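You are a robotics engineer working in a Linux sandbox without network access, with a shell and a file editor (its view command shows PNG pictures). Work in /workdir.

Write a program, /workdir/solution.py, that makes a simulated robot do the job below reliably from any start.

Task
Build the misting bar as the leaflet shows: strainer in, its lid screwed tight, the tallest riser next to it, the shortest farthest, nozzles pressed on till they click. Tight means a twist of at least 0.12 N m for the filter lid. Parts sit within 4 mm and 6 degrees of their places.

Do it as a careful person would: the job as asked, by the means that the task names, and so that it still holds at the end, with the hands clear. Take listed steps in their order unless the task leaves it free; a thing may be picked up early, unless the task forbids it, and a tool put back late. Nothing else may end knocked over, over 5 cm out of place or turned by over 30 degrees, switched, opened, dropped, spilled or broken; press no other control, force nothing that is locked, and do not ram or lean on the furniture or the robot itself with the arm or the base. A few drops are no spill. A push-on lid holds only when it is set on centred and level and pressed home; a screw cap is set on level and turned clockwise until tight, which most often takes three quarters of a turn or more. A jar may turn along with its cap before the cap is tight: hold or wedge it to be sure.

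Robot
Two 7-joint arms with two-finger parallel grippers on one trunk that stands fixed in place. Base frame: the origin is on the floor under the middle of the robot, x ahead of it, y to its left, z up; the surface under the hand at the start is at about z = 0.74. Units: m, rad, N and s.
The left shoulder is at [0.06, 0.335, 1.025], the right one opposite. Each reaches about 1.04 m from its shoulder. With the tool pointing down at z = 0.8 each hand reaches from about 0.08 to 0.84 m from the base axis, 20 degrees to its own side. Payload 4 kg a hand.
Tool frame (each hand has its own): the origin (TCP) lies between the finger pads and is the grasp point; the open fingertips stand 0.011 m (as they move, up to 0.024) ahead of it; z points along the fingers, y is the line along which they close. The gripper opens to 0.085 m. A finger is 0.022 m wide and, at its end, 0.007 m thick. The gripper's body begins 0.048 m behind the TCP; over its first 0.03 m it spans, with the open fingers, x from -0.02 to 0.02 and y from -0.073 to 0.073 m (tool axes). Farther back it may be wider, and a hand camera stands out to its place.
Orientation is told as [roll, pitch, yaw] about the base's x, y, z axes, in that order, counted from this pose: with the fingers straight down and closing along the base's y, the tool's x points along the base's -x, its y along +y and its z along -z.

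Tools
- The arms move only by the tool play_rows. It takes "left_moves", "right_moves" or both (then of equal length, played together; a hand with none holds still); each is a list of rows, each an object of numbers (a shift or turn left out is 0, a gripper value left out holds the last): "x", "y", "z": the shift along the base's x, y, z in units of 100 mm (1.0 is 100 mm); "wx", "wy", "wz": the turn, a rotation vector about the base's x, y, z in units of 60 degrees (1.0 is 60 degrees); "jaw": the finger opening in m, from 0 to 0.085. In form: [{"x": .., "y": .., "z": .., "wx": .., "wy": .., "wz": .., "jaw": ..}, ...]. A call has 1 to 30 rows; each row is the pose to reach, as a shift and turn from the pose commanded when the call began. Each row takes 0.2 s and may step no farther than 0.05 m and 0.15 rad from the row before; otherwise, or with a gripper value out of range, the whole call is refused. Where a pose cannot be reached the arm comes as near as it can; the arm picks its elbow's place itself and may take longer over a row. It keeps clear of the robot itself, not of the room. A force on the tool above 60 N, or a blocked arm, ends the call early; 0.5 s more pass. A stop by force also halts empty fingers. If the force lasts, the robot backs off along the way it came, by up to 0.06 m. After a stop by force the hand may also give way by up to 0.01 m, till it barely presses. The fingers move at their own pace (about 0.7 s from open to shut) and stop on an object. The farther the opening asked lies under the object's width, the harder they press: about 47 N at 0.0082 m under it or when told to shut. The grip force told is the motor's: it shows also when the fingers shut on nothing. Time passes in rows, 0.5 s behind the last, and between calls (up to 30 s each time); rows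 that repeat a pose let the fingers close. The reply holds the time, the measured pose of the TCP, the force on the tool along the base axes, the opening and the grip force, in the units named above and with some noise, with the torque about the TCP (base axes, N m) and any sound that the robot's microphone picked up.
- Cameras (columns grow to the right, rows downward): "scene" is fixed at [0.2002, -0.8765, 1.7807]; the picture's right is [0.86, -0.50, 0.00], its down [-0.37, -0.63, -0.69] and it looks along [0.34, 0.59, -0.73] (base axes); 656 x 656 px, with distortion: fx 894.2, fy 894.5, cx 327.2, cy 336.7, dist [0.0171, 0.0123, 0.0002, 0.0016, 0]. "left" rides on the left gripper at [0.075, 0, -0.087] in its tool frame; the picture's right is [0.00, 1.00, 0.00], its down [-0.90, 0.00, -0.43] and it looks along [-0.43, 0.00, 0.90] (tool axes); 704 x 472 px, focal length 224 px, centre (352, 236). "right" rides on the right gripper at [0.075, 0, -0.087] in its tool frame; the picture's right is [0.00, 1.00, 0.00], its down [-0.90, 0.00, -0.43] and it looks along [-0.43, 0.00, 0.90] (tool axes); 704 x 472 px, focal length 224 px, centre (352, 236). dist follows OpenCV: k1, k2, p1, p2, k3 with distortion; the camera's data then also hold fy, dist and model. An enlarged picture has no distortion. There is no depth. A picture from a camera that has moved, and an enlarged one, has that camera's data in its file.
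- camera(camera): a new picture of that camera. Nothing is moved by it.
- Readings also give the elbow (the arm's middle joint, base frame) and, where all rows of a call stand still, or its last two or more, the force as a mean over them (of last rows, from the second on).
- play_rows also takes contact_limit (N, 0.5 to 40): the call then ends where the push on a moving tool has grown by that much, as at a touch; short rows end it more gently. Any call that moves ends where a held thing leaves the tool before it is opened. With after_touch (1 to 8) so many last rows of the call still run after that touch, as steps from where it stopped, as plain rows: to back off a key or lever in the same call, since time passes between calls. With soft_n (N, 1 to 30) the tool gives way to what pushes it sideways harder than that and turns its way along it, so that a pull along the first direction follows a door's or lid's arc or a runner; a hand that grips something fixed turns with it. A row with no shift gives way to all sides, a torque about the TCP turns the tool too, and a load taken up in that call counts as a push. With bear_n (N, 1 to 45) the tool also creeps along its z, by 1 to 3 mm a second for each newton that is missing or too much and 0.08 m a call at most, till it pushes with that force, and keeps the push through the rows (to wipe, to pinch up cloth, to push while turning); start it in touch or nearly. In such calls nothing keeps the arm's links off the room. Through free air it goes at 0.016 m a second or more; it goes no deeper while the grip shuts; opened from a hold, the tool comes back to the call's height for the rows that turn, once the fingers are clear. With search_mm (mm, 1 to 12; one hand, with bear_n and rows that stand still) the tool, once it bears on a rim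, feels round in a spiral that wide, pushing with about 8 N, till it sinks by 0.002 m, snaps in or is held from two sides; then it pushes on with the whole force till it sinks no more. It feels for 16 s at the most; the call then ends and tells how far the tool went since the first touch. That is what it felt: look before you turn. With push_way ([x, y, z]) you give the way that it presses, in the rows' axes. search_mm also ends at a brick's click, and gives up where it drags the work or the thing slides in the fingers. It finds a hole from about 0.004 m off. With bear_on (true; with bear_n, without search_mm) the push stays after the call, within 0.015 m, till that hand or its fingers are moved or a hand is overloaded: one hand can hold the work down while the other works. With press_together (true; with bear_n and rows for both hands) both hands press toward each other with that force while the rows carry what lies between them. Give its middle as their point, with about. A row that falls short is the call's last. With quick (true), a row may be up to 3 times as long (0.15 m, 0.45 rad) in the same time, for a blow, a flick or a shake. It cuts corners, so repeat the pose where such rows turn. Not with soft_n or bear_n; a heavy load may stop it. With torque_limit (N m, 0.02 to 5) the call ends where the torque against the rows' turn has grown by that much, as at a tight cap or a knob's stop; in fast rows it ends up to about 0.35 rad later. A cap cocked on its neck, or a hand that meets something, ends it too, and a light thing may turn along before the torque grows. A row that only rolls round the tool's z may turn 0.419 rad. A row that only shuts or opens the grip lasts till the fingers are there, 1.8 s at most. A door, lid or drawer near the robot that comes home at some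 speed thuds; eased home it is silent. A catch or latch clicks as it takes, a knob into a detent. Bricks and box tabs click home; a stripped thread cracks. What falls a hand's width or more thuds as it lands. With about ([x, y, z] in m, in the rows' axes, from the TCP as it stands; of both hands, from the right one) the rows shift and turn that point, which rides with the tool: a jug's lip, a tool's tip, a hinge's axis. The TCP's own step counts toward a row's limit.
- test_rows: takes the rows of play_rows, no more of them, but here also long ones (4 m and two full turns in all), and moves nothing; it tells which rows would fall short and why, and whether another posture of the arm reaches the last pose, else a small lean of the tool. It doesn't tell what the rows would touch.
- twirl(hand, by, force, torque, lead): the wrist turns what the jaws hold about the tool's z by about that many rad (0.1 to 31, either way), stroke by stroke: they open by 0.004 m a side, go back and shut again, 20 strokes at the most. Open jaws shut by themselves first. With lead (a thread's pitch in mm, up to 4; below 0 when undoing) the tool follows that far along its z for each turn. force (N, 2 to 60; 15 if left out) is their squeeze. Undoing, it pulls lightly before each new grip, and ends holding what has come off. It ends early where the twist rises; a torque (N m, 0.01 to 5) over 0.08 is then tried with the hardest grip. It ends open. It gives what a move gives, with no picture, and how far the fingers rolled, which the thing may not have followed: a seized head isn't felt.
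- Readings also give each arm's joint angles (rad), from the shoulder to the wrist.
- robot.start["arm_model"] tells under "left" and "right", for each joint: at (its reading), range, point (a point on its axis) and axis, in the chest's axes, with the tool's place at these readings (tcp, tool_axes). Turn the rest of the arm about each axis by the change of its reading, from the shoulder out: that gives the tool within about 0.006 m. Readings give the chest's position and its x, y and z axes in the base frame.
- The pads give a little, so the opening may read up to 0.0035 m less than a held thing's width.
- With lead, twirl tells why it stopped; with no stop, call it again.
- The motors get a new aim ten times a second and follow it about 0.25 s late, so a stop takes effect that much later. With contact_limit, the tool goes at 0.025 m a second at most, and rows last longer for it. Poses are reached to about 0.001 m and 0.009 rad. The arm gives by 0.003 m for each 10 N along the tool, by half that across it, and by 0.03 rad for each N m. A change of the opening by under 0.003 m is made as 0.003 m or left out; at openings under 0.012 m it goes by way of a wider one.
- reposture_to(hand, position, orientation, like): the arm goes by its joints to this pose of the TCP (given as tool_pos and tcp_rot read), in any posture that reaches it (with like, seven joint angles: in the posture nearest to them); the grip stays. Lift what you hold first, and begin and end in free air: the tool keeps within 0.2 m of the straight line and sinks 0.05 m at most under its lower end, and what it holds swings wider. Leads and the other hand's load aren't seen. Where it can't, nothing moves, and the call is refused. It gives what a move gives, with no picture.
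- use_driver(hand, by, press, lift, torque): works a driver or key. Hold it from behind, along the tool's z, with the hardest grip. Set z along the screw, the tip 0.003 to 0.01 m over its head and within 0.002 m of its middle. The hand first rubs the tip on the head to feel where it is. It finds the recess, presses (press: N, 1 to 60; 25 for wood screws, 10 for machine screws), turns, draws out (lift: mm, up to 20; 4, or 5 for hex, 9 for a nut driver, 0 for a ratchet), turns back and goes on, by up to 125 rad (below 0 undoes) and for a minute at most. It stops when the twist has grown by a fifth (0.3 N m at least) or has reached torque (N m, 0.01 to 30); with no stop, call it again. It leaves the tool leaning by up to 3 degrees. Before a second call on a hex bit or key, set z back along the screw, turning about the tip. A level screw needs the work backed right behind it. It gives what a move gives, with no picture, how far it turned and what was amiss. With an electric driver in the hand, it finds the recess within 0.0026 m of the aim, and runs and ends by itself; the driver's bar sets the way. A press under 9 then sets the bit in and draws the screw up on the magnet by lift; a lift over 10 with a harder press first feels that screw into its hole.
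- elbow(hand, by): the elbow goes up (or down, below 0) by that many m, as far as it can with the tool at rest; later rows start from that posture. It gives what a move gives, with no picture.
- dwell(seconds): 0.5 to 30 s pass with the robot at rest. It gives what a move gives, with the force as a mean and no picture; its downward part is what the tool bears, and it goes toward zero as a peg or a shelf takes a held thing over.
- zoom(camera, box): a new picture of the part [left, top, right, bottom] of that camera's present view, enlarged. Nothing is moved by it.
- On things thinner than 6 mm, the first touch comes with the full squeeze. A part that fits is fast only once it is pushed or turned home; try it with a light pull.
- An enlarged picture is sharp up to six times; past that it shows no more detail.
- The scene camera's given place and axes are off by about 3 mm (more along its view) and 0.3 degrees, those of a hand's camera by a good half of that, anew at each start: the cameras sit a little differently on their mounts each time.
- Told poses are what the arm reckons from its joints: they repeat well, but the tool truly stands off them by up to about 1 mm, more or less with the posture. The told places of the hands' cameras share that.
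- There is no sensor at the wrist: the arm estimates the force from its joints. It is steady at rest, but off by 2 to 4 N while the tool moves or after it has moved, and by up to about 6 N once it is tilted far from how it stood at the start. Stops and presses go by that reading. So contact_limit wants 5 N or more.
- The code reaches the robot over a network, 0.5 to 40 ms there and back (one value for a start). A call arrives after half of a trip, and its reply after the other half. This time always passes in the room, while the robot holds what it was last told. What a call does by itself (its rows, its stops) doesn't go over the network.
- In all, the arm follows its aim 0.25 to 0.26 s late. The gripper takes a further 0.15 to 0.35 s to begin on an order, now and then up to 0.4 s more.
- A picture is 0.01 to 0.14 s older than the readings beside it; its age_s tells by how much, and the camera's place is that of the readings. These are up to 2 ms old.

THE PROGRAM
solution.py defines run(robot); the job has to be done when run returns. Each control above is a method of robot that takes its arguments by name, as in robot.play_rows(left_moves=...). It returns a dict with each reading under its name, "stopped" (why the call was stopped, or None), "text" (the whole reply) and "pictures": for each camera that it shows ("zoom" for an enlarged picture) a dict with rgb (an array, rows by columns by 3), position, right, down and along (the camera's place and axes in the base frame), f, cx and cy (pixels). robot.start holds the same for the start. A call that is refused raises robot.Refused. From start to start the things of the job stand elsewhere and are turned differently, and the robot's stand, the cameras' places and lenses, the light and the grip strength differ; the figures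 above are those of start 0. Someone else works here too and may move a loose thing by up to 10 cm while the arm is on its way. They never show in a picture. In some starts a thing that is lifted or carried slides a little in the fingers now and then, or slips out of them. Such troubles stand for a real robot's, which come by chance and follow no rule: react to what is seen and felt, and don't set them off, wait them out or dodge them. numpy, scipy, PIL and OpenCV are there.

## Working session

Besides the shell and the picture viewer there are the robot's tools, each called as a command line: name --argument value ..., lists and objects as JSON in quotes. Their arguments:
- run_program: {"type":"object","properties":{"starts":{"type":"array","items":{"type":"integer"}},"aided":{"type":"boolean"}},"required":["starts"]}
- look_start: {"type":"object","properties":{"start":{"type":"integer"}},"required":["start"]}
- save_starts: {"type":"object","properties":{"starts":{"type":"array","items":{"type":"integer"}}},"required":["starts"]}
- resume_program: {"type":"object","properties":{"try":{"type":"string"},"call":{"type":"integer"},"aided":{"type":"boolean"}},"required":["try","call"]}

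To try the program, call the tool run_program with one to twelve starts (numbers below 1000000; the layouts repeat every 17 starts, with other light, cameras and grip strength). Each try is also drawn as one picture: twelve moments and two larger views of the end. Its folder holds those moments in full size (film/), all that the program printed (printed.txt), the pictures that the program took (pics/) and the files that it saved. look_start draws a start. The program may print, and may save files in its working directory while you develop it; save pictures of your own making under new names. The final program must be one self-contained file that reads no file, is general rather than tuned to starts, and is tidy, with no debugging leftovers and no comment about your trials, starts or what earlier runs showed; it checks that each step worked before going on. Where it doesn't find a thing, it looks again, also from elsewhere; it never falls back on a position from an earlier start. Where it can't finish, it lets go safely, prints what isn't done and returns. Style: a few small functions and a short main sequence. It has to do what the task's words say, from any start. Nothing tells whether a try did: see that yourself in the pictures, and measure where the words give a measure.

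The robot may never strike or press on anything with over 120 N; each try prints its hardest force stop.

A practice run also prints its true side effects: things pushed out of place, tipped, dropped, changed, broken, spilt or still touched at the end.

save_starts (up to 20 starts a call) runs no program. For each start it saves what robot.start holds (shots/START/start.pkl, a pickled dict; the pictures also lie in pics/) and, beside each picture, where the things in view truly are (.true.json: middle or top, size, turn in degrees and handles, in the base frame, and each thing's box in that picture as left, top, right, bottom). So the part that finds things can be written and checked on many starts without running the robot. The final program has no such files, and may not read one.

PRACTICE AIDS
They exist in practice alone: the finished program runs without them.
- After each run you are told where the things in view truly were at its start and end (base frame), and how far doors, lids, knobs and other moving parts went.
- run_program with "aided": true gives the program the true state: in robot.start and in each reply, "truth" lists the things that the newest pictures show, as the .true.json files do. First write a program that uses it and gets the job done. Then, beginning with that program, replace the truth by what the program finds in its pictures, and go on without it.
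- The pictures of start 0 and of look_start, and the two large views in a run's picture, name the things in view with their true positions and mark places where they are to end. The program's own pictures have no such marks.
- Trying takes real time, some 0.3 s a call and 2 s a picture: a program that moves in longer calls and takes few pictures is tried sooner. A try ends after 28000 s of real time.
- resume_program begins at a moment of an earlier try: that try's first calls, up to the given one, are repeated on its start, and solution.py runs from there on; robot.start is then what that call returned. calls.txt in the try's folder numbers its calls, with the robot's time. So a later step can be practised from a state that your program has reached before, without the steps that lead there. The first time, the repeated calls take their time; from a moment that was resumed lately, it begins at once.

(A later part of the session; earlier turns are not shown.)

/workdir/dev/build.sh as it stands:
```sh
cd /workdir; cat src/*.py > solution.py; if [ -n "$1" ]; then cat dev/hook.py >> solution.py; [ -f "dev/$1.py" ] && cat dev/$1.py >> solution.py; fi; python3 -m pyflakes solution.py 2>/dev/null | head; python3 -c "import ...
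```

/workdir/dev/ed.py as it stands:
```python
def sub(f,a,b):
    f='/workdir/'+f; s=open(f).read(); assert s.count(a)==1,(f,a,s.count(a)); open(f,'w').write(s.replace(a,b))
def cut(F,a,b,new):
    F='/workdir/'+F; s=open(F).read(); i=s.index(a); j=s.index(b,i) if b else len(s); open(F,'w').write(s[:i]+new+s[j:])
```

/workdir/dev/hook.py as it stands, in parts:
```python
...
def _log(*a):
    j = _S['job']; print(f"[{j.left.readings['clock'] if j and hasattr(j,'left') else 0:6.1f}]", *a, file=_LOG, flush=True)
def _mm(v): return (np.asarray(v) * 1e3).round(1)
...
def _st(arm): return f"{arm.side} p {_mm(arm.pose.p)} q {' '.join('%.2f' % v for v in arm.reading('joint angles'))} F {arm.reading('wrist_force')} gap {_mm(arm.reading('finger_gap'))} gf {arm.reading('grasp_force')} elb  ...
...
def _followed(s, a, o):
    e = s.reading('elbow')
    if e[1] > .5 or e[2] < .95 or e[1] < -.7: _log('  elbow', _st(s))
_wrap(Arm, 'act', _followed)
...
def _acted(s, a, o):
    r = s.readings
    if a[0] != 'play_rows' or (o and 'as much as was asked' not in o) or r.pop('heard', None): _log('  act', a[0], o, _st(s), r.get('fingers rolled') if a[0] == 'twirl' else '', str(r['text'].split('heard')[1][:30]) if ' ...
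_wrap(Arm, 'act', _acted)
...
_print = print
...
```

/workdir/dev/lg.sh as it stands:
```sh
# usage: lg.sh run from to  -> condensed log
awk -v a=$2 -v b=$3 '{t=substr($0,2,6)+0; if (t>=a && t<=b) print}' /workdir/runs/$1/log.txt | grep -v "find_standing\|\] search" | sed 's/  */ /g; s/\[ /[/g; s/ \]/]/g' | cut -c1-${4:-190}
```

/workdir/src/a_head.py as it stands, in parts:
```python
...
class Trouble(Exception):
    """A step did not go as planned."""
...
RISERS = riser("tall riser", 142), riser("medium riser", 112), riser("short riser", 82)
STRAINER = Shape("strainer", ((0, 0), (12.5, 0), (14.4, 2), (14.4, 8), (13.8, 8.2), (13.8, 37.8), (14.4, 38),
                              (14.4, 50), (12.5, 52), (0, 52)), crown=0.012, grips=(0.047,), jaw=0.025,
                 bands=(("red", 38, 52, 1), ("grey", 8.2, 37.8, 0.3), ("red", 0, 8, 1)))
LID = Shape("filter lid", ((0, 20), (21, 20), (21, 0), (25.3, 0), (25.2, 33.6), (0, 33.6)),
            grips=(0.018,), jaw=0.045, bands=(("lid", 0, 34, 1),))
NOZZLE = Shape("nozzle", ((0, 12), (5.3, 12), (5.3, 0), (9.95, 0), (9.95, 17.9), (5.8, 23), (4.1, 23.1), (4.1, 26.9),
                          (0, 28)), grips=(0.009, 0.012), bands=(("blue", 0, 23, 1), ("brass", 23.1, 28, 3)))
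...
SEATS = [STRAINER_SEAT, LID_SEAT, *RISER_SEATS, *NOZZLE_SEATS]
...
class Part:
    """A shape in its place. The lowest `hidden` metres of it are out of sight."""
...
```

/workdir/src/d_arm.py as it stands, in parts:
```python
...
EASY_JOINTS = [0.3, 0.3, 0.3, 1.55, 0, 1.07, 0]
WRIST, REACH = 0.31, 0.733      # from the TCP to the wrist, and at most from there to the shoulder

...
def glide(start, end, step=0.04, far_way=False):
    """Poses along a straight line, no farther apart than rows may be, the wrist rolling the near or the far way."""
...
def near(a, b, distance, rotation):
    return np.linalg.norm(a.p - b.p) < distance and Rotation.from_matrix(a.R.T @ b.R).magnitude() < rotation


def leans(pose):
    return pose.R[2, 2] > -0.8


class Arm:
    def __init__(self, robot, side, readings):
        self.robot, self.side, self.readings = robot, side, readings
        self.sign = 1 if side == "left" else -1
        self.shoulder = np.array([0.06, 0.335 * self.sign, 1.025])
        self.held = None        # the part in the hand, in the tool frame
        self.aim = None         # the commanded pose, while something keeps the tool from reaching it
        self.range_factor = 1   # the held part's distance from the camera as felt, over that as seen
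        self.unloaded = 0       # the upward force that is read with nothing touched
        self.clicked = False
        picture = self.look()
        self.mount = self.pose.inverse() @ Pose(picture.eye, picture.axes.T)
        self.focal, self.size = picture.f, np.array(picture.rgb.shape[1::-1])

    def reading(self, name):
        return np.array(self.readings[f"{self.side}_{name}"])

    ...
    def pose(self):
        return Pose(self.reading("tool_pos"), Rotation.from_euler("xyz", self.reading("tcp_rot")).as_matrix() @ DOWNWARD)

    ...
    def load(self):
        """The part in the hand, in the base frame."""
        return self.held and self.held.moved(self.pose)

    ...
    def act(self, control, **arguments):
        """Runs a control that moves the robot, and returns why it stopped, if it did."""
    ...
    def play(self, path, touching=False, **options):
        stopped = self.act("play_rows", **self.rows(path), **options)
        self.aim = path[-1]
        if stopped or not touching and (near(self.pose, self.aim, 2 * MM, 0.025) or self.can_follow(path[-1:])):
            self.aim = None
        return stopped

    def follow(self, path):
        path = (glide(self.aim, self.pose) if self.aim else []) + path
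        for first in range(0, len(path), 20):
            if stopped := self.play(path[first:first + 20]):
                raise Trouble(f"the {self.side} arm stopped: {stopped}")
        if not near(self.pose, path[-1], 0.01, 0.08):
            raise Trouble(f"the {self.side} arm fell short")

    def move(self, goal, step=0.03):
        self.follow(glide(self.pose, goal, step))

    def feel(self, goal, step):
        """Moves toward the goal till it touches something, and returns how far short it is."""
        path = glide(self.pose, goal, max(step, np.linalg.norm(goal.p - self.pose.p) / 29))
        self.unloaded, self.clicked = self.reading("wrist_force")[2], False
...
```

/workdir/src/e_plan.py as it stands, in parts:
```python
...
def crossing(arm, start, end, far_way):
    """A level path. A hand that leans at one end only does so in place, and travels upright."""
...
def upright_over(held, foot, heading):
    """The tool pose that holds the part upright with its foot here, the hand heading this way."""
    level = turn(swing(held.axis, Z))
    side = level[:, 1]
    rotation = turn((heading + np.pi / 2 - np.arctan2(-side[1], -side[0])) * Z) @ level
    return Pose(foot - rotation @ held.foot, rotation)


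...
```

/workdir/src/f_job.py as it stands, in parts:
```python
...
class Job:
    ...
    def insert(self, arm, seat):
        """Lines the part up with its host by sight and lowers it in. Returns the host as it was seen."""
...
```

```bash
cd /workdir; sed -n '350,358p' runs/027_start13/calls.txt; cat > dev/x1.py <<'E'

def run(robot):
    arm = Arm(robot, 'right', dict(robot.start))
    def st(t): _print(t, _mm(arm.pose.p), 'elb', _mm(arm.reading('elbow')).round(), ' '.join('%.2f' % v for v in arm.reading('joint angles')), arm.readings['clock'], arm.readings.get('stopped'))
    held = Part(NOZZLE, np.array([-.009, 0, .017]), X)
    goal = upright_over(held, np.array([.7086, -.2422, .905]), np.radians(50))
    start = arm.pose; up = start + (goal.p[2] - start.p[2]) * Z
    path = glide(start, up) + crossing(arm, up, goal, False)
    st('start %d' % len(path))
    for k in range(0, len(path), 4):
        arm.play(path[k:k + 4]); st(k)
    for by in (.1, .1, .2):
        p = arm.pose; arm.act('elbow', hand='right', by=by); st('elbow'); _print(arm.readings['text'][:150], _mm(arm.pose.p - p.p))
    over = upright_over(held, np.array([.684, -.115, .905]), np.radians(50))
    arm.move(over); st('over')
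    arm.move(over + -.025 * Z, .005); st('low')
E
sh dev/build.sh x1
```

```text
350 510.9 s play_rows
351 512.6 s play_rows
352 512.7 s test_rows
353 516.2 s play_rows
354 516.4 s test_rows
355 520.9 s play_rows
356 523.3 s play_rows
357 523.3 s zoom
358 523.4 s zoom
1442 solution.py
```

resume_program --try "027_start13" --call 353

```text
start 13: the program ran to its end; ended at 537 s after 13 calls; force stops 0; side effects: mist nozzle is still touched; picture: runs/028_start13/film.png
truly, at the start (base frame, m): strainer middle [0.664, 0.252, 0.778], turned -169.0 degrees; tall riser middle [0.68, -0.217, 0.827], turned -90.0 degrees; medium riser middle [0.74, -0.217, 0.812], turned -90.0 degrees; short riser middle [0.62, -0.217, 0.797], turned -90.0 degrees; filter lid middle [0.783, 0.287, 0.769], turned -124.0 degrees; mist nozzle middle [0.663, -0.314, 0.762], turned -73.0 degrees; mist nozzle middle [0.714, -0.277, 0.762], turned -105.0 degrees; mist nozzle middle [0.788, -0.368, 0.75], turned -70.0 degrees; mist manifold middle [0.68, 0.0, 0.789], turned -90.0 degrees
truly, at the end (base frame, m): strainer middle [0.68, 0.094, 0.815], turned 176.0 degrees; tall riser middle [0.681, 0.014, 0.86], turned -70.0 degrees; medium riser middle [0.681, -0.051, 0.845], turned -80.0 degrees; short riser middle [0.682, -0.116, 0.83], turned -81.0 degrees; filter lid middle [0.68, 0.094, 0.829], turned -134.0 degrees; mist nozzle middle [0.681, 0.014, 0.933], turned 178.0 degrees; mist nozzle middle [0.681, -0.051, 0.904], turned -141.0 degrees; mist nozzle middle [0.685, -0.113, 0.894], turned -6.0 degrees; mist manifold middle [0.681, 0.0, 0.789], turned -90.0 degrees; green potting board middle [0.671, -0.001, 0.76], turned -90.0 degrees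; misting bar leaflet middle [0.918, -0.025, 0.873], turned -90.0 degrees
start 28 [ 528.5 -370.7  802.9] elb [ 301. -438. 1353.] -0.40 0.68 -0.40 1.85 0.36 0.56 0.15 516.2 None
0 [ 543.5 -359.7  914.6] elb [ 249. -427. 1388.] -0.45 0.54 -0.52 1.68 0.28 0.89 0.24 517.6 None
4 [ 606.  -318.6  913.2] elb [ 315. -410. 1350.] -0.28 0.69 -0.52 1.40 0.35 1.09 0.31 519.0 None
8 [ 666.9 -276.   914.3] elb [ 373. -382. 1301.] -0.14 0.86 -0.52 1.06 0.40 1.29 0.46 520.3 None
12 [ 697.4 -255.   914.5] elb [ 368. -412. 1300.] -0.24 0.87 -0.62 1.11 0.35 1.10 0.59 521.8 None
16 [ 697.7 -255.8  913.9] elb [ 319. -530. 1289.] -0.63 0.90 -0.91 1.50 0.23 0.56 0.81 523.1 None
20 [ 698.  -255.2  914.8] elb [ 290. -658. 1155.] -0.93 1.27 -1.24 1.72 0.27 0.18 1.11 524.5 None
24 [ 698.1 -255.7  913.1] elb [ 250. -683.  895.] -1.05 1.90 -1.56 1.71 0.45 0.23 1.44 526.0 None
elbow [ 698.  -255.2  913.1] elb [ 270. -693.  991.] -1.02 1.67 -1.28 1.71 -0.91 0.32 2.63 529.6 None
clock: 529.6
left_tool_pos: [0.3806, 0.4196, 1.0503]
left_tcp_rot: [-0.005, 0.253, 3.142]
left_wrist_force: [-1.4, -0.4, 0.1]
left_ft_torque: [-0.14,  [-0.1  0.5  0. ]
elbow [ 697.9 -254.9  913. ] elb [ 308. -663. 1094.] -0.91 1.42 -0.94 1.71 -1.40 0.65 2.94 531.5 None
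clock: 531.5
left_tool_pos: [0.3806, 0.4196, 1.0504]
left_tcp_rot: [-0.005, 0.253, 3.142]
left_wrist_force: [-1.3, -0.3, 0.1]
left_ft_torque: [-0.15,  [-0.1  0.3 -0.1]
elbow [ 698.  -254.9  913.4] elb [ 407. -475. 1213.] -0.38 1.11 -0.04 1.74 -1.88 1.45 2.87 534.0 None
clock: 534.0
left_tool_pos: [0.3806, 0.4197, 1.0504]
left_tcp_rot: [-0.005, 0.253, 3.142]
left_wrist_force: [-1.3, -0.5, 0.1]
left_ft_torque: [-0.12,  [0.1 0.  0.4]
over [ 672.7 -128.7  914. ] elb [ 426. -387. 1225.] -0.14 1.07 -0.07 1.93 -2.16 1.43 3.06 535.6 None
low [ 673.  -127.   888.6] elb [ 439. -372. 1202.] -0.10 1.14 -0.02 1.90 -2.18 1.50 3.06 537.3 None
```

```bash
cd /workdir; grep -l "blocked" runs/*/log.txt; grep -h " act play_rows stopped" runs/02*/log.txt | sed 's/.*hand): //; s/;.*//' | sort | uniq -c; python3 - <<'E'
import sys; sys.path.insert(0,'dev')
from ed import *
cut('src/d_arm.py',"    def follow(self","    def move(self",'''    def follow(self, path):
        """Plays a path. A hand that leans lets the elbow sink, so there it goes bit by bit and lifts the elbow."""
        rest = (glide(self.aim, self.pose) if self.aim else []) + path
        while rest:
            count = max(len(list(takewhile(lambda pose: not leans(pose), rest[:20]))), 2)
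            if stopped := self.play(rest[:count]):
                raise Trouble(f"the {self.side} arm stopped: {stopped}")
            rest = rest[count:]
            if (height := self.reading("elbow")[2]) < LOWEST_ELBOW:
                self.act("elbow", hand=self.side, by=LOWEST_ELBOW + 0.05 - height)
        if not near(self.pose, path[-1], 0.01, 0.08):
            raise Trouble(f"the {self.side} arm fell short")

''')
sub('src/d_arm.py',"""            self.aim = None
        return stopped
""","""            self.aim = None
        if "blocked" in str(stopped):
            raise Trouble(f"the {self.side} arm is blocked")
        return stopped
""")
sub('src/d_arm.py',"WRIST, REACH = ","LOWEST_ELBOW = 0.99\nWRIST, REACH = ")
sub('dev/hook.py',"if e[1] > .5 or e[2] < .95 or e[1] < -.7:","if e[1] > .5 or e[2] < .92 or e[1] < -.72:")
sub('dev/hook.py',"    if a[0] != 'play_rows' or (o","    if a[0] == 'elbow': return _log('  lifted elbow', _st(s))\n    if a[0] != 'play_rows' or (o")
E
sh dev/build.sh dbg; sh dev/lg.sh 027_start15 0 700 150 | grep -B3 -A6 ">> Try"
```

```text
runs/016_start0/log.txt
runs/027_start13/log.txt
     21 the arm was blocked (upper arm on something outside)
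     12 the held thing left the tool
1460 solution.py
[355.5] fit#64 look_at nozzle 0.83 foot [650.5 -423.4 749.9] tilt 90.0 err [-1.1 -2.5 -0.1] tilt 90
[355.5] fit#65 look_at nozzle 0.61 foot [573.2 -371.2 761.9] tilt 85.1 err [-0.7 -1.3 1.1] tilt 90
[363.8] fit#66 look_at nozzle 0.03 foot [657.8 -411.5 749.9] tilt 90.0 err [-86.8 21.6 -1.1] tilt 89
[363.8] >> Trying again: the nozzle is no longer where it was
[363.8] inspect
[369.3] sits short riser in its port True 0.77 [631.3 -169.7 788.7] err [0.1 -2.9 -0.3] tilt 0
[369.3] sits medium riser in its port True 0.79 [630.9 -104. 787.3] err [-0.1 -3.4 -1.7] tilt 0
[369.3] sits tall riser in its port True 0.72 [630.4 -40.5 787.4] err [0.4 -4. -1.6] tilt 0
[369.3] sits lid on the bowl True 0.62 [630.8 38.1 810.2] err [1.1 -5.6 -2.] tilt 0
[369.3] install nozzle on the tall riser
```

```bash
cd /workdir; cat > dev/drop_base.txt <<'E'

import random as _rnd
_follow = Arm.follow
def _dropping(self, path):
    if self.held and self.held.shape in _TODO and _sys._getframe(1).f_code.co_name == 'present' and (len(path) > 12 or self.held.shape is not NOZZLE or _rnd.random() < .3):
        _TODO.remove(self.held.shape); k = _rnd.randrange(0, max(len(path) - 1, 1))
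        if k > 2: _follow(self, path[:k - 2]); path = path[k - 2:]; k = 2
        rows = self.rows(path[:k + 3])
        for r in rows[self.side + '_moves'][k:]: r['jaw'] = float(self.reading('finger_gap') + .02)
        self.act('play_rows', **rows); self.aim = None; self.robot.dwell(seconds=2)
        raise Trouble(f'DROPPED {self.held.shape.name} at {_mm(self.load.middle).round()}')
    return _follow(self, path)
Arm.follow = _dropping
E
cat > dev/dropA.py <<'E'
_TODO = [STRAINER, LID]
SEATS[:] = SEATS[:2]
Job.tighten = lambda self: None
E
cat > dev/dropB.py <<'E'
import random as _rnd
_TODO = [_rnd.choice(RISERS)]
SEATS[:] = SEATS[2:5]
E
cat > dev/dropC.py <<'E'
_TODO = [NOZZLE] * 3
SEATS[:] = SEATS[2:]
E
for k in A B C; do cat dev/drop_base.txt >> dev/drop$k.py; done; sh dev/build.sh dropB
```

```text
1451 solution.py
```

run_program --starts '[0,1,2,7,15,4]' --aided true

```text
start 0: the program ran to its end; ended at 870 s after 852 calls; force stops 0; side effects: none; picture: runs/029_start0/film.png
truly, at the start (base frame, m): strainer middle [0.568, 0.234, 0.778], turned -95.0 degrees; tall riser middle [0.63, -0.267, 0.827], turned -90.0 degrees; medium riser middle [0.69, -0.267, 0.812], turned -90.0 degrees; short riser middle [0.57, -0.267, 0.797], turned -90.0 degrees; filter lid middle [0.748, 0.211, 0.769], turned -97.0 degrees; mist nozzle middle [0.559, -0.342, 0.762], turned 116.0 degrees; mist nozzle middle [0.645, -0.319, 0.762], turned -79.0 degrees; mist nozzle middle [0.685, -0.408, 0.75], turned -82.0 degrees; mist manifold middle [0.63, -0.05, 0.789], turned -90.0 degrees; green potting board middle [0.62, -0.052, 0.76], turned -90.0 degrees
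truly, at the end (base frame, m): strainer middle [0.568, 0.234, 0.778], turned -95.0 degrees; tall riser middle [0.63, -0.037, 0.86], turned -68.0 degrees; medium riser middle [0.63, -0.102, 0.845], turned -68.0 degrees; short riser middle [0.576, -0.197, 0.793], turned -84.0 degrees; filter lid middle [0.748, 0.211, 0.769], turned -97.0 degrees; mist nozzle middle [0.561, -0.341, 0.762], turned 26.0 degrees; mist nozzle middle [0.647, -0.319, 0.762], turned 10.0 degrees; mist nozzle middle [0.685, -0.408, 0.75], turned -82.0 degrees
Trying again: DROPPED short riser at [ 576. -200.  915.]
Trying again: no short riser is in sight
Trying again: no short riser is in sight
Trying again: no short riser is in sight
Trying again: no short riser is in sight
Trying again: no short riser is in sight
Trying again: no short riser is in sight
Trying again: no short riser is in sight
Giving up: 8 tries have failed
Not done: short riser in its port

start 1: the program ran to its end; ended at 615 s after 431 calls; force stops 0; side effects: none; picture: runs/029_start1/film.png
truly, at the start (base frame, m): strainer middle [0.503, 0.223, 0.755], turned -95.0 degrees; tall riser middle [0.68, -0.217, 0.827], turned -90.0 degrees; medium riser middle [0.74, -0.217, 0.812], turned -90.0 degrees; short riser middle [0.62, -0.217, 0.797], turned -90.0 degrees; filter lid middle [0.728, 0.301, 0.769], turned 52.0 degrees; mist nozzle middle [0.584, -0.264, 0.762], turned 47.0 degrees; mist nozzle middle [0.686, -0.312, 0.762], turned 17.0 degrees; mist nozzle middle [0.728, -0.279, 0.762], turned 50.0 degrees; mist manifold middle [0.68, 0.0, 0.789], turned -90.0 degrees; green potting board middle [0.67, -0.002, 0.76], turned -90.0 degrees
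truly, at the end (base frame, m): strainer middle [0.503, 0.223, 0.755], turned -95.0 degrees; tall riser middle [0.438, -0.319, 0.747], turned -90.0 degrees; medium riser middle [0.74, -0.217, 0.812], turned -90.0 degrees; short riser middle [0.62, -0.217, 0.797], turned -90.0 degrees; filter lid middle [0.728, 0.301, 0.769], turned 52.0 degrees; mist nozzle middle [0.586, -0.264, 0.762], turned -10.0 degrees; mist nozzle middle [0.686, -0.314, 0.762], turned -68.0 degrees; mist nozzle middle [0.732, -0.281, 0.763], turned -36.0 degrees
Trying again: DROPPED tall riser at [626. -37. 973.]
Trying again: the port is not where it was
Trying again: the port is not where it was
Trying again: the tall riser is no longer where it was
Trying again: the port is not where it was
Trying again: the right arm stopped: stopped in row 12 (right hand): the held thing left the tool; the commanded pose is now the measured one
Trying again: the port is not where it was
Trying again: the port is not where it was
Trying again: the port is not where it was
Giving up: 8 tries have failed
Not done: tall riser in its port, medium riser in its port, short riser in its port

start 2: the program ran to its end; ended at 233 s after 192 calls; force stops 0; side effects: none; picture: runs/029_start2/film.png
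truly, at the start (base frame, m): strainer middle [0.579, 0.22, 0.778], turned -58.0 degrees; tall riser middle [0.68, -0.117, 0.827], turned -90.0 degrees; medium riser middle [0.74, -0.117, 0.812], turned -90.0 degrees; short riser middle [0.62, -0.117, 0.797], turned -90.0 degrees; filter lid middle [0.73, 0.333, 0.769], turned -90.0 degrees; mist nozzle middle [0.658, -0.154, 0.762], turned -103.0 degrees; mist nozzle middle [0.712, -0.157, 0.762], turned -5.0 degrees; mist nozzle middle [0.766, -0.165, 0.762], turned 120.0 degrees; mist manifold middle [0.68, 0.099, 0.789], turned -90.0 degrees; green potting board middle [0.67, 0.098, 0.76], turned -90.0 degrees
truly, at the end (base frame, m): strainer middle [0.579, 0.22, 0.778], turned -58.0 degrees; tall riser middle [0.68, 0.113, 0.86], turned -71.0 degrees; medium riser middle [0.68, 0.048, 0.845], turned -77.0 degrees; short riser middle [0.68, -0.017, 0.83], turned 141.0 degrees; filter lid middle [0.73, 0.333, 0.769], turned -90.0 degrees; mist nozzle middle [0.662, -0.154, 0.763], turned -5.0 degrees; mist nozzle middle [0.712, -0.153, 0.763], turned 94.0 degrees; mist nozzle middle [0.77, -0.163, 0.763], turned 24.0 degrees
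Trying again: DROPPED short riser at [630. -46. 914.]
The misting bar is built.

start 7: the program ran to its end; ended at 850 s after 740 calls; force stops 0; side effects: none; picture: runs/029_start7/film.png
truly, at the start (base frame, m): strainer middle [0.516, 0.221, 0.778], turned 121.0 degrees; tall riser middle [0.63, -0.167, 0.827], turned -90.0 degrees; medium riser middle [0.69, -0.167, 0.812], turned -90.0 degrees; short riser middle [0.57, -0.167, 0.797], turned -90.0 degrees; filter lid middle [0.707, 0.287, 0.769], turned -26.0 degrees; mist nozzle middle [0.595, -0.209, 0.762], turned -163.0 degrees; mist nozzle middle [0.655, -0.259, 0.762], turned -35.0 degrees; mist nozzle middle [0.791, -0.272, 0.75], turned -46.0 degrees; mist manifold middle [0.63, 0.05, 0.789], turned -90.0 degrees; green potting board middle [0.62, 0.048, 0.76], turned -90.0 degrees
truly, at the end (base frame, m): strainer middle [0.516, 0.221, 0.778], turned 121.0 degrees; tall riser middle [0.63, 0.063, 0.86], turned -74.0 degrees; medium riser middle [0.648, -0.116, 0.808], turned -73.0 degrees; short riser middle [0.57, -0.167, 0.797], turned -90.0 degrees; filter lid middle [0.707, 0.287, 0.769], turned -26.0 degrees; mist nozzle middle [0.596, -0.211, 0.762], turned -73.0 degrees; mist nozzle middle [0.657, -0.257, 0.762], turned 54.0 degrees; mist nozzle middle [0.791, -0.272, 0.75], turned -46.0 degrees
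Trying again: DROPPED medium riser at [ 642. -114.  909.]
Trying again: no medium riser is in sight
Trying again: no medium riser is in sight
Trying again: no medium riser is in sight
Trying again: no medium riser is in sight
Trying again: no medium riser is in sight
Trying again: no medium riser is in sight
Trying again: no medium riser is in sight
Giving up: 8 tries have failed
Not done: medium riser in its port, short riser in its port

start 15: the program ran to its end; ended at 779 s after 660 calls; force stops 0; side effects: none; picture: runs/029_start15/film.png
truly, at the start (base frame, m): strainer middle [0.587, 0.225, 0.778], turned -173.0 degrees; tall riser middle [0.63, -0.267, 0.827], turned -90.0 degrees; medium riser middle [0.69, -0.267, 0.812], turned -90.0 degrees; short riser middle [0.57, -0.267, 0.797], turned -90.0 degrees; filter lid middle [0.678, 0.25, 0.769], turned 28.0 degrees; mist nozzle middle [0.56, -0.373, 0.762], turned -174.0 degrees; mist nozzle middle [0.665, -0.417, 0.75], turned -74.0 degrees; mist nozzle middle [0.771, -0.311, 0.75], turned 3.0 degrees; mist manifold middle [0.63, -0.05, 0.789], turned -90.0 degrees; green potting board middle [0.62, -0.052, 0.76], turned -90.0 degrees
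truly, at the end (base frame, m): strainer middle [0.587, 0.225, 0.778], turned -173.0 degrees; tall riser middle [0.634, -0.035, 0.86], turned 55.0 degrees; medium riser middle [0.69, -0.267, 0.812], turned -90.0 degrees; short riser middle [0.57, -0.267, 0.797], turned -90.0 degrees; filter lid middle [0.678, 0.25, 0.769], turned 28.0 degrees; mist nozzle middle [0.56, -0.371, 0.762], turned 96.0 degrees; mist nozzle middle [0.665, -0.417, 0.75], turned -74.0 degrees; mist nozzle middle [0.771, -0.311, 0.75], turned 3.0 degrees
Trying again: DROPPED tall riser at [ 600. -162.  947.]
Trying again: no tall riser is in sight
Trying again: the right arm is blocked
Trying again: the right arm stopped: stopped in row 8 (right hand): the held thing left the tool; the commanded pose is now the measured one
Trying again: no tall riser is in sight
Trying again: no tall riser is in sight
Trying again: no tall riser is in sight
Trying again: no tall riser is in sight
Trying again: no tall riser is in sight
Giving up: 8 tries have failed
Not done: tall riser in its port, medium riser in its port, short riser in its port

start 4: the program ran to its end; ended at 262 s after 210 calls; force stops 0; side effects: none; picture: runs/029_start4/film.png
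truly, at the start (base frame, m): strainer middle [0.588, 0.21, 0.778], turned -116.0 degrees; tall riser middle [0.68, -0.217, 0.827], turned -90.0 degrees; medium riser middle [0.74, -0.217, 0.812], turned -90.0 degrees; short riser middle [0.62, -0.217, 0.797], turned -90.0 degrees; filter lid middle [0.759, 0.294, 0.769], turned -165.0 degrees; mist nozzle middle [0.586, -0.258, 0.762], turned -110.0 degrees; mist nozzle middle [0.699, -0.262, 0.762], turned -70.0 degrees; mist nozzle middle [0.776, -0.252, 0.762], turned 130.0 degrees; green potting board middle [0.67, -0.002, 0.76], turned -90.0 degrees; mist manifold middle [0.68, 0.0, 0.789], turned -90.0 degrees
truly, at the end (base frame, m): strainer middle [0.588, 0.21, 0.778], turned -116.0 degrees; tall riser middle [0.68, 0.013, 0.86], turned -69.0 degrees; medium riser middle [0.681, -0.052, 0.845], turned -81.0 degrees; short riser middle [0.68, -0.116, 0.83], turned -156.0 degrees; filter lid middle [0.759, 0.294, 0.769], turned -165.0 degrees; mist nozzle middle [0.588, -0.259, 0.762], turned -21.0 degrees; mist nozzle middle [0.701, -0.261, 0.762], turned 18.0 degrees; mist nozzle middle [0.779, -0.25, 0.763], turned 35.0 degrees
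Trying again: DROPPED short riser at [ 621. -172.  892.]
The misting bar is built.
```

```bash
cd /workdir; sh dev/lg.sh 029_start1 36 130 175 | grep -v "look_at"; echo; sh dev/lg.sh 029_start15 36 330 175 | grep -v "look_at\|inspect\|sits" | head -50
```

```text
[37.2] took True right p [671.5 -217.7 923.8] q 0.27 0.57 0.14 1.59 -0.14 0.55 0.12 F [0.3 -1.2 -0.3] gap 14.8 gf 44.5 elb [282. -275. 1378.] opening 30.8 tool tilt 25 beta 25
[40.5] >> Trying again: DROPPED tall riser at [626. -37. 973.]
[45.6] inspect
[50.3] sits tall riser in its port False 0.17 [667.7 2.3 791.1] err [118.7 48.4 103.1] tilt 90
[57.9] sits tall riser in its port False 0.23 [668.6 11.1 791.3] err [120.6 57. 103.3] tilt 90
[57.9] install tall riser in its port
[65.4] fit#15 find_fallen tall riser 0.85 foot [616.5 -48.6 762.1] tilt 91.2 err [-2.5 -1.5 1.6] tilt 90
[65.4] fit#16 find_fallen tall riser 0.53 foot [586.4 -49.6 764.2] tilt 97.9 err [-31.7 2. -4.7] tilt 90
[65.4] fit#17 find_fallen tall riser 0.60 foot [502.7 -49. 763.7] tilt 90.3 err [25.7 -3.1 4.3] tilt 90
[65.4] fit#18 find_fallen tall riser 0.45 foot [722.7 -202.7 767.6] tilt 93.4 err [103.8 -156.2 4.4] tilt 90
[65.4] fit#19 find_fallen tall riser 0.38 foot [343. -17.1 750.7] tilt 90.3 err [-145.3 -9.5 -8.7] tilt 90
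[81.7] fit#20 look_again tall riser 0.85 foot [619. -45.3 759.5] tilt 89.0 err [0. 0.6 1.8] tilt 90
[85.7] feel short 1.3 lat [-0.1 -0.3] F [0.7 0. 0.4] 
[88.7] took True right p [507.3 -51.8 811.1] q 0.01 0.81 -0.60 1.70 0.24 0.60 2.53 F [-0.2 1.6 -1.9] gap 14.8 gf 44.7 elb [364. -333. 1316.] opening 30.9 tool tilt 18 beta 90
[102.8] fit#21 measure_held tall riser 0.73 foot [580.8 99. 847.3] tilt 0.3 err [-0.9 -0.9 -0.7] tilt 0
[102.8] presented heading 10 right p [563.8 96.3 959.2] q 1.68 1.21 0.93 1.96 -1.00 -0.75 -0.31 F [-1.5 0.4 -4.7] gap 14.8 gf 45.3 elb [27. 64. 1170.]
[102.8] fit#22 insert port 0.19 foot [682.1 19.1 797.9] tilt 0.0 
[102.8] >> Trying again: the port is not where it was
[102.8] set_down right
[121.0] feel short 3.8 lat [-0.1 -0.5] F [-0.5 -0.7 2.9] stop
[123.6] inspect
[128.9] sits tall riser in its port False 0.18 [667. 2.6 791.2] err [228.6 262.8 115.2] tilt 90

[38.1] took True right p [626.6 -269.1 918.8] q 0.25 0.59 0.23 1.51 -0.19 0.86 0.20 F [2.9 1.2 -2.3] gap 14.8 gf 39.7 elb [288. -278. 1375.] opening 30.7 tool tilt 12 beta 12
[40.6] >> Trying again: DROPPED tall riser at [600. -162. 947.]
[56.7] install tall riser in its port
[64.3] fit#12 find_fallen tall riser 0.62 foot [612.4 -189.7 784.8] tilt 104.2 err [-13.4 -7.9 -8.6] tilt 76
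[64.3] fit#13 find_fallen tall riser 0.66 foot [500.7 -241.5 762.2] tilt 89.6 err [1.2 0.2 -13.3] tilt 76
[64.3] fit#14 find_fallen tall riser 0.47 foot [578.3 -205.1 776.4] tilt 100.3 err [-48.1 -24.5 -12.4] tilt 76
[64.3] fit#15 find_fallen tall riser 0.15 foot [480.8 -116.8 744.] tilt 89.5 err [-126.5 148.7 -31.3] tilt 76
[64.3] fit#16 find_fallen tall riser 0.28 foot [598.1 175.3 760.5] tilt 90.2 err [25.3 455.6 -15.8] tilt 76
[64.3] fit#17 find_fallen tall riser 0.26 foot [588.2 -268.6 744.3] tilt 74.4 err [93.6 -59.2 -12.7] tilt 76
[75.8] fit#20 find_fallen tall riser 0.51 foot [607.2 -185. 772.8] tilt 95.0 err [-17.3 -9.8 -9.4] tilt 76
[75.8] fit#21 find_fallen tall riser 0.62 foot [504.6 -247.7 769.4] tilt 91.7 err [0.9 1.3 -8.8] tilt 76
[75.8] fit#22 find_fallen tall riser 0.37 foot [569.7 -197.4 756.7] tilt 87.0 err [-51.8 -27.5 -15.6] tilt 76
[75.8] fit#23 find_fallen tall riser 0.24 foot [655.8 9.2 762.9] tilt 90.3 err [79.5 288.9 -13.5] tilt 76
[87.0] fit#26 find_fallen tall riser 0.51 foot [614.7 -193.2 770.4] tilt 93.0 err [-14.5 -8.7 -9.4] tilt 76
[87.0] fit#27 find_fallen tall riser 0.55 foot [510.4 -233. 766.5] tilt 85.7 err [13.2 3.2 -4.1] tilt 76
[87.0] fit#28 find_fallen tall riser 0.17 foot [411.7 184.3 751.9] tilt 92.1 err [-100.7 344.5 -26.6] tilt 76
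[87.0] fit#29 find_fallen tall riser 0.36 foot [474.6 131.9 746.6] tilt 90.4 err [-144. 386. -29.9] tilt 76
[87.0] fit#30 find_fallen tall riser 0.31 foot [533.1 68.9 750.4] tilt 90.9 err [-89.7 317.3 -26.8] tilt 76
[87.0] fit#31 find_fallen tall riser 0.40 foot [580. -204.8 774.3] tilt 96.6 err [-48.3 -21.5 -9.8] tilt 76
[100.6] fit#33 find_fallen tall riser 0.58 foot [613.7 -189.1 765.1] tilt 89.4 err [-13.6 -9.1 -10.1] tilt 76
[100.6] fit#34 find_fallen tall riser 0.63 foot [511.6 -237.5 776.5] tilt 94.2 err [12.6 2.8 -4.8] tilt 76
[100.6] fit#35 find_fallen tall riser 0.48 foot [578.8 -206.2 777.6] tilt 101.6 err [-47.5 -24.8 -12.7] tilt 76
[100.6] fit#36 find_fallen tall riser 0.29 foot [620.6 -23.9 758.9] tilt 89.7 err [89.4 249.6 -16.8] tilt 76
[100.6] fit#37 find_fallen tall riser 0.44 foot [572.3 -255.1 759.8] tilt 90.2 err [80.3 -45.4 -16.4] tilt 76
[100.6] fit#38 find_fallen tall riser 0.28 foot [670.8 -423.9 749.6] tilt 89.5 err [42.7 -185.4 -25.7] tilt 76
[114.9] fit#39 find_fallen tall riser 0.40 foot [450.7 50.3 744.9] tilt 90.5 err [-168.6 217. -31.8] tilt 76
[114.9] fit#40 find_fallen tall riser 0.35 foot [285.1 41.3 750.9] tilt 90.9 err [-214.2 282.6 -26.2] tilt 76
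[114.9] fit#41 find_fallen tall riser 0.33 foot [662.7 -307. 755.8] tilt 85.7 err [29. -92.8 -14.9] tilt 76
[114.9] fit#42 find_fallen tall riser 0.60 foot [496.8 -233.6 765.] tilt 94.0 err [4.6 -23.1 -15.8] tilt 76
[114.9] fit#43 find_fallen tall riser 0.41 foot [467.4 84.7 755.] tilt 91.9 err [-151.6 251. -23.3] tilt 76
[114.9] fit#44 find_fallen tall riser 0.17 foot [409.9 10.6 745.9] tilt 90.4 err [-197.1 164.9 -30.7] tilt 76
[130.7] fit#45 find_fallen tall riser 0.28 foot [505.2 230.6 749.5] tilt 90.0 err [-111. 487.6 -26.5] tilt 76
[130.7] fit#46 find_fallen tall riser 0.58 foot [483.1 -240.8 763.9] tilt 84.6 err [-12.7 -9. -5.4] tilt 76
[130.7] fit#47 find_fallen tall riser 0.52 foot [506.8 -235.1 763.1] tilt 90.5 err [12.9 -8.9 -13.5] tilt 76
[130.7] fit#48 find_fallen tall riser 0.19 foot [545.6 197.8 758.8] tilt 89.1 err [-73.2 451.7 -16.1] tilt 76
[140.4] fit#49 find_fallen tall riser 0.66 foot [503.4 -257.5 747.7] tilt 84.7 err [9.8 -34. -21.7] tilt 76
[140.4] fit#50 find_fallen tall riser 0.54 foot [533.1 -259.4 745.1] tilt 82.2 err [38.2 -31.7 -21.2] tilt 76
[140.4] fit#51 find_fallen tall riser 0.27 foot [687.8 -39.2 761.7] tilt 89.7 err [98.4 236.7 -13.9] tilt 76
[140.4] fit#52 find_fallen tall riser 0.46 foot [465.1 -236.1 763.7] tilt 93.6 err [-27.1 -29.1 -16.8] tilt 76
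[140.4] >> Trying again: no tall riser is in sight
[158.8] install tall riser in its port
[166.1] fit#57 find_fallen tall riser 0.49 foot [611. -176. 763.5] tilt 89.6 err [-11.7 -4.3 -12.1] tilt 76
[166.1] fit#58 find_fallen tall riser 0.65 foot [505.2 -247.6 769.9] tilt 91.1 err [1.8 1. -7.4] tilt 76
[166.1] fit#59 find_fallen tall riser 0.34 foot [572.7 -190. 749.1] tilt 81.8 err [-45.9 -22.9 -16.8] tilt 76
[166.1] fit#60 find_fallen tall riser 0.38 foot [487.2 -253.9 749.1] tilt 89.9 err [-135.8 -6. -26.7] tilt 76
[178.0] fit#63 find_fallen tall riser 0.49 foot [613.8 -191.5 777.3] tilt 95.5 err [-14.8 -7.8 -5.5] tilt 76
[178.0] fit#64 find_fallen tall riser 0.52 foot [642.8 -183.9 767.] tilt 92.2 err [13.5 0.9 -11.7] tilt 76
[178.0] fit#65 find_fallen tall riser 0.17 foot [409. 185.6 750.9] tilt 91.7 err [-103.4 345.9 -27.2] tilt 76
[178.0] fit#66 find_fallen tall riser 0.33 foot [531.8 70.2 748.] tilt 88.2 err [-91.4 317.8 -25.8] tilt 76
[178.0] fit#67 find_fallen tall riser 0.41 foot [340.9 -455.5 751.] tilt 90.7 err [-277.6 -289.7 -25.8] tilt 76
```

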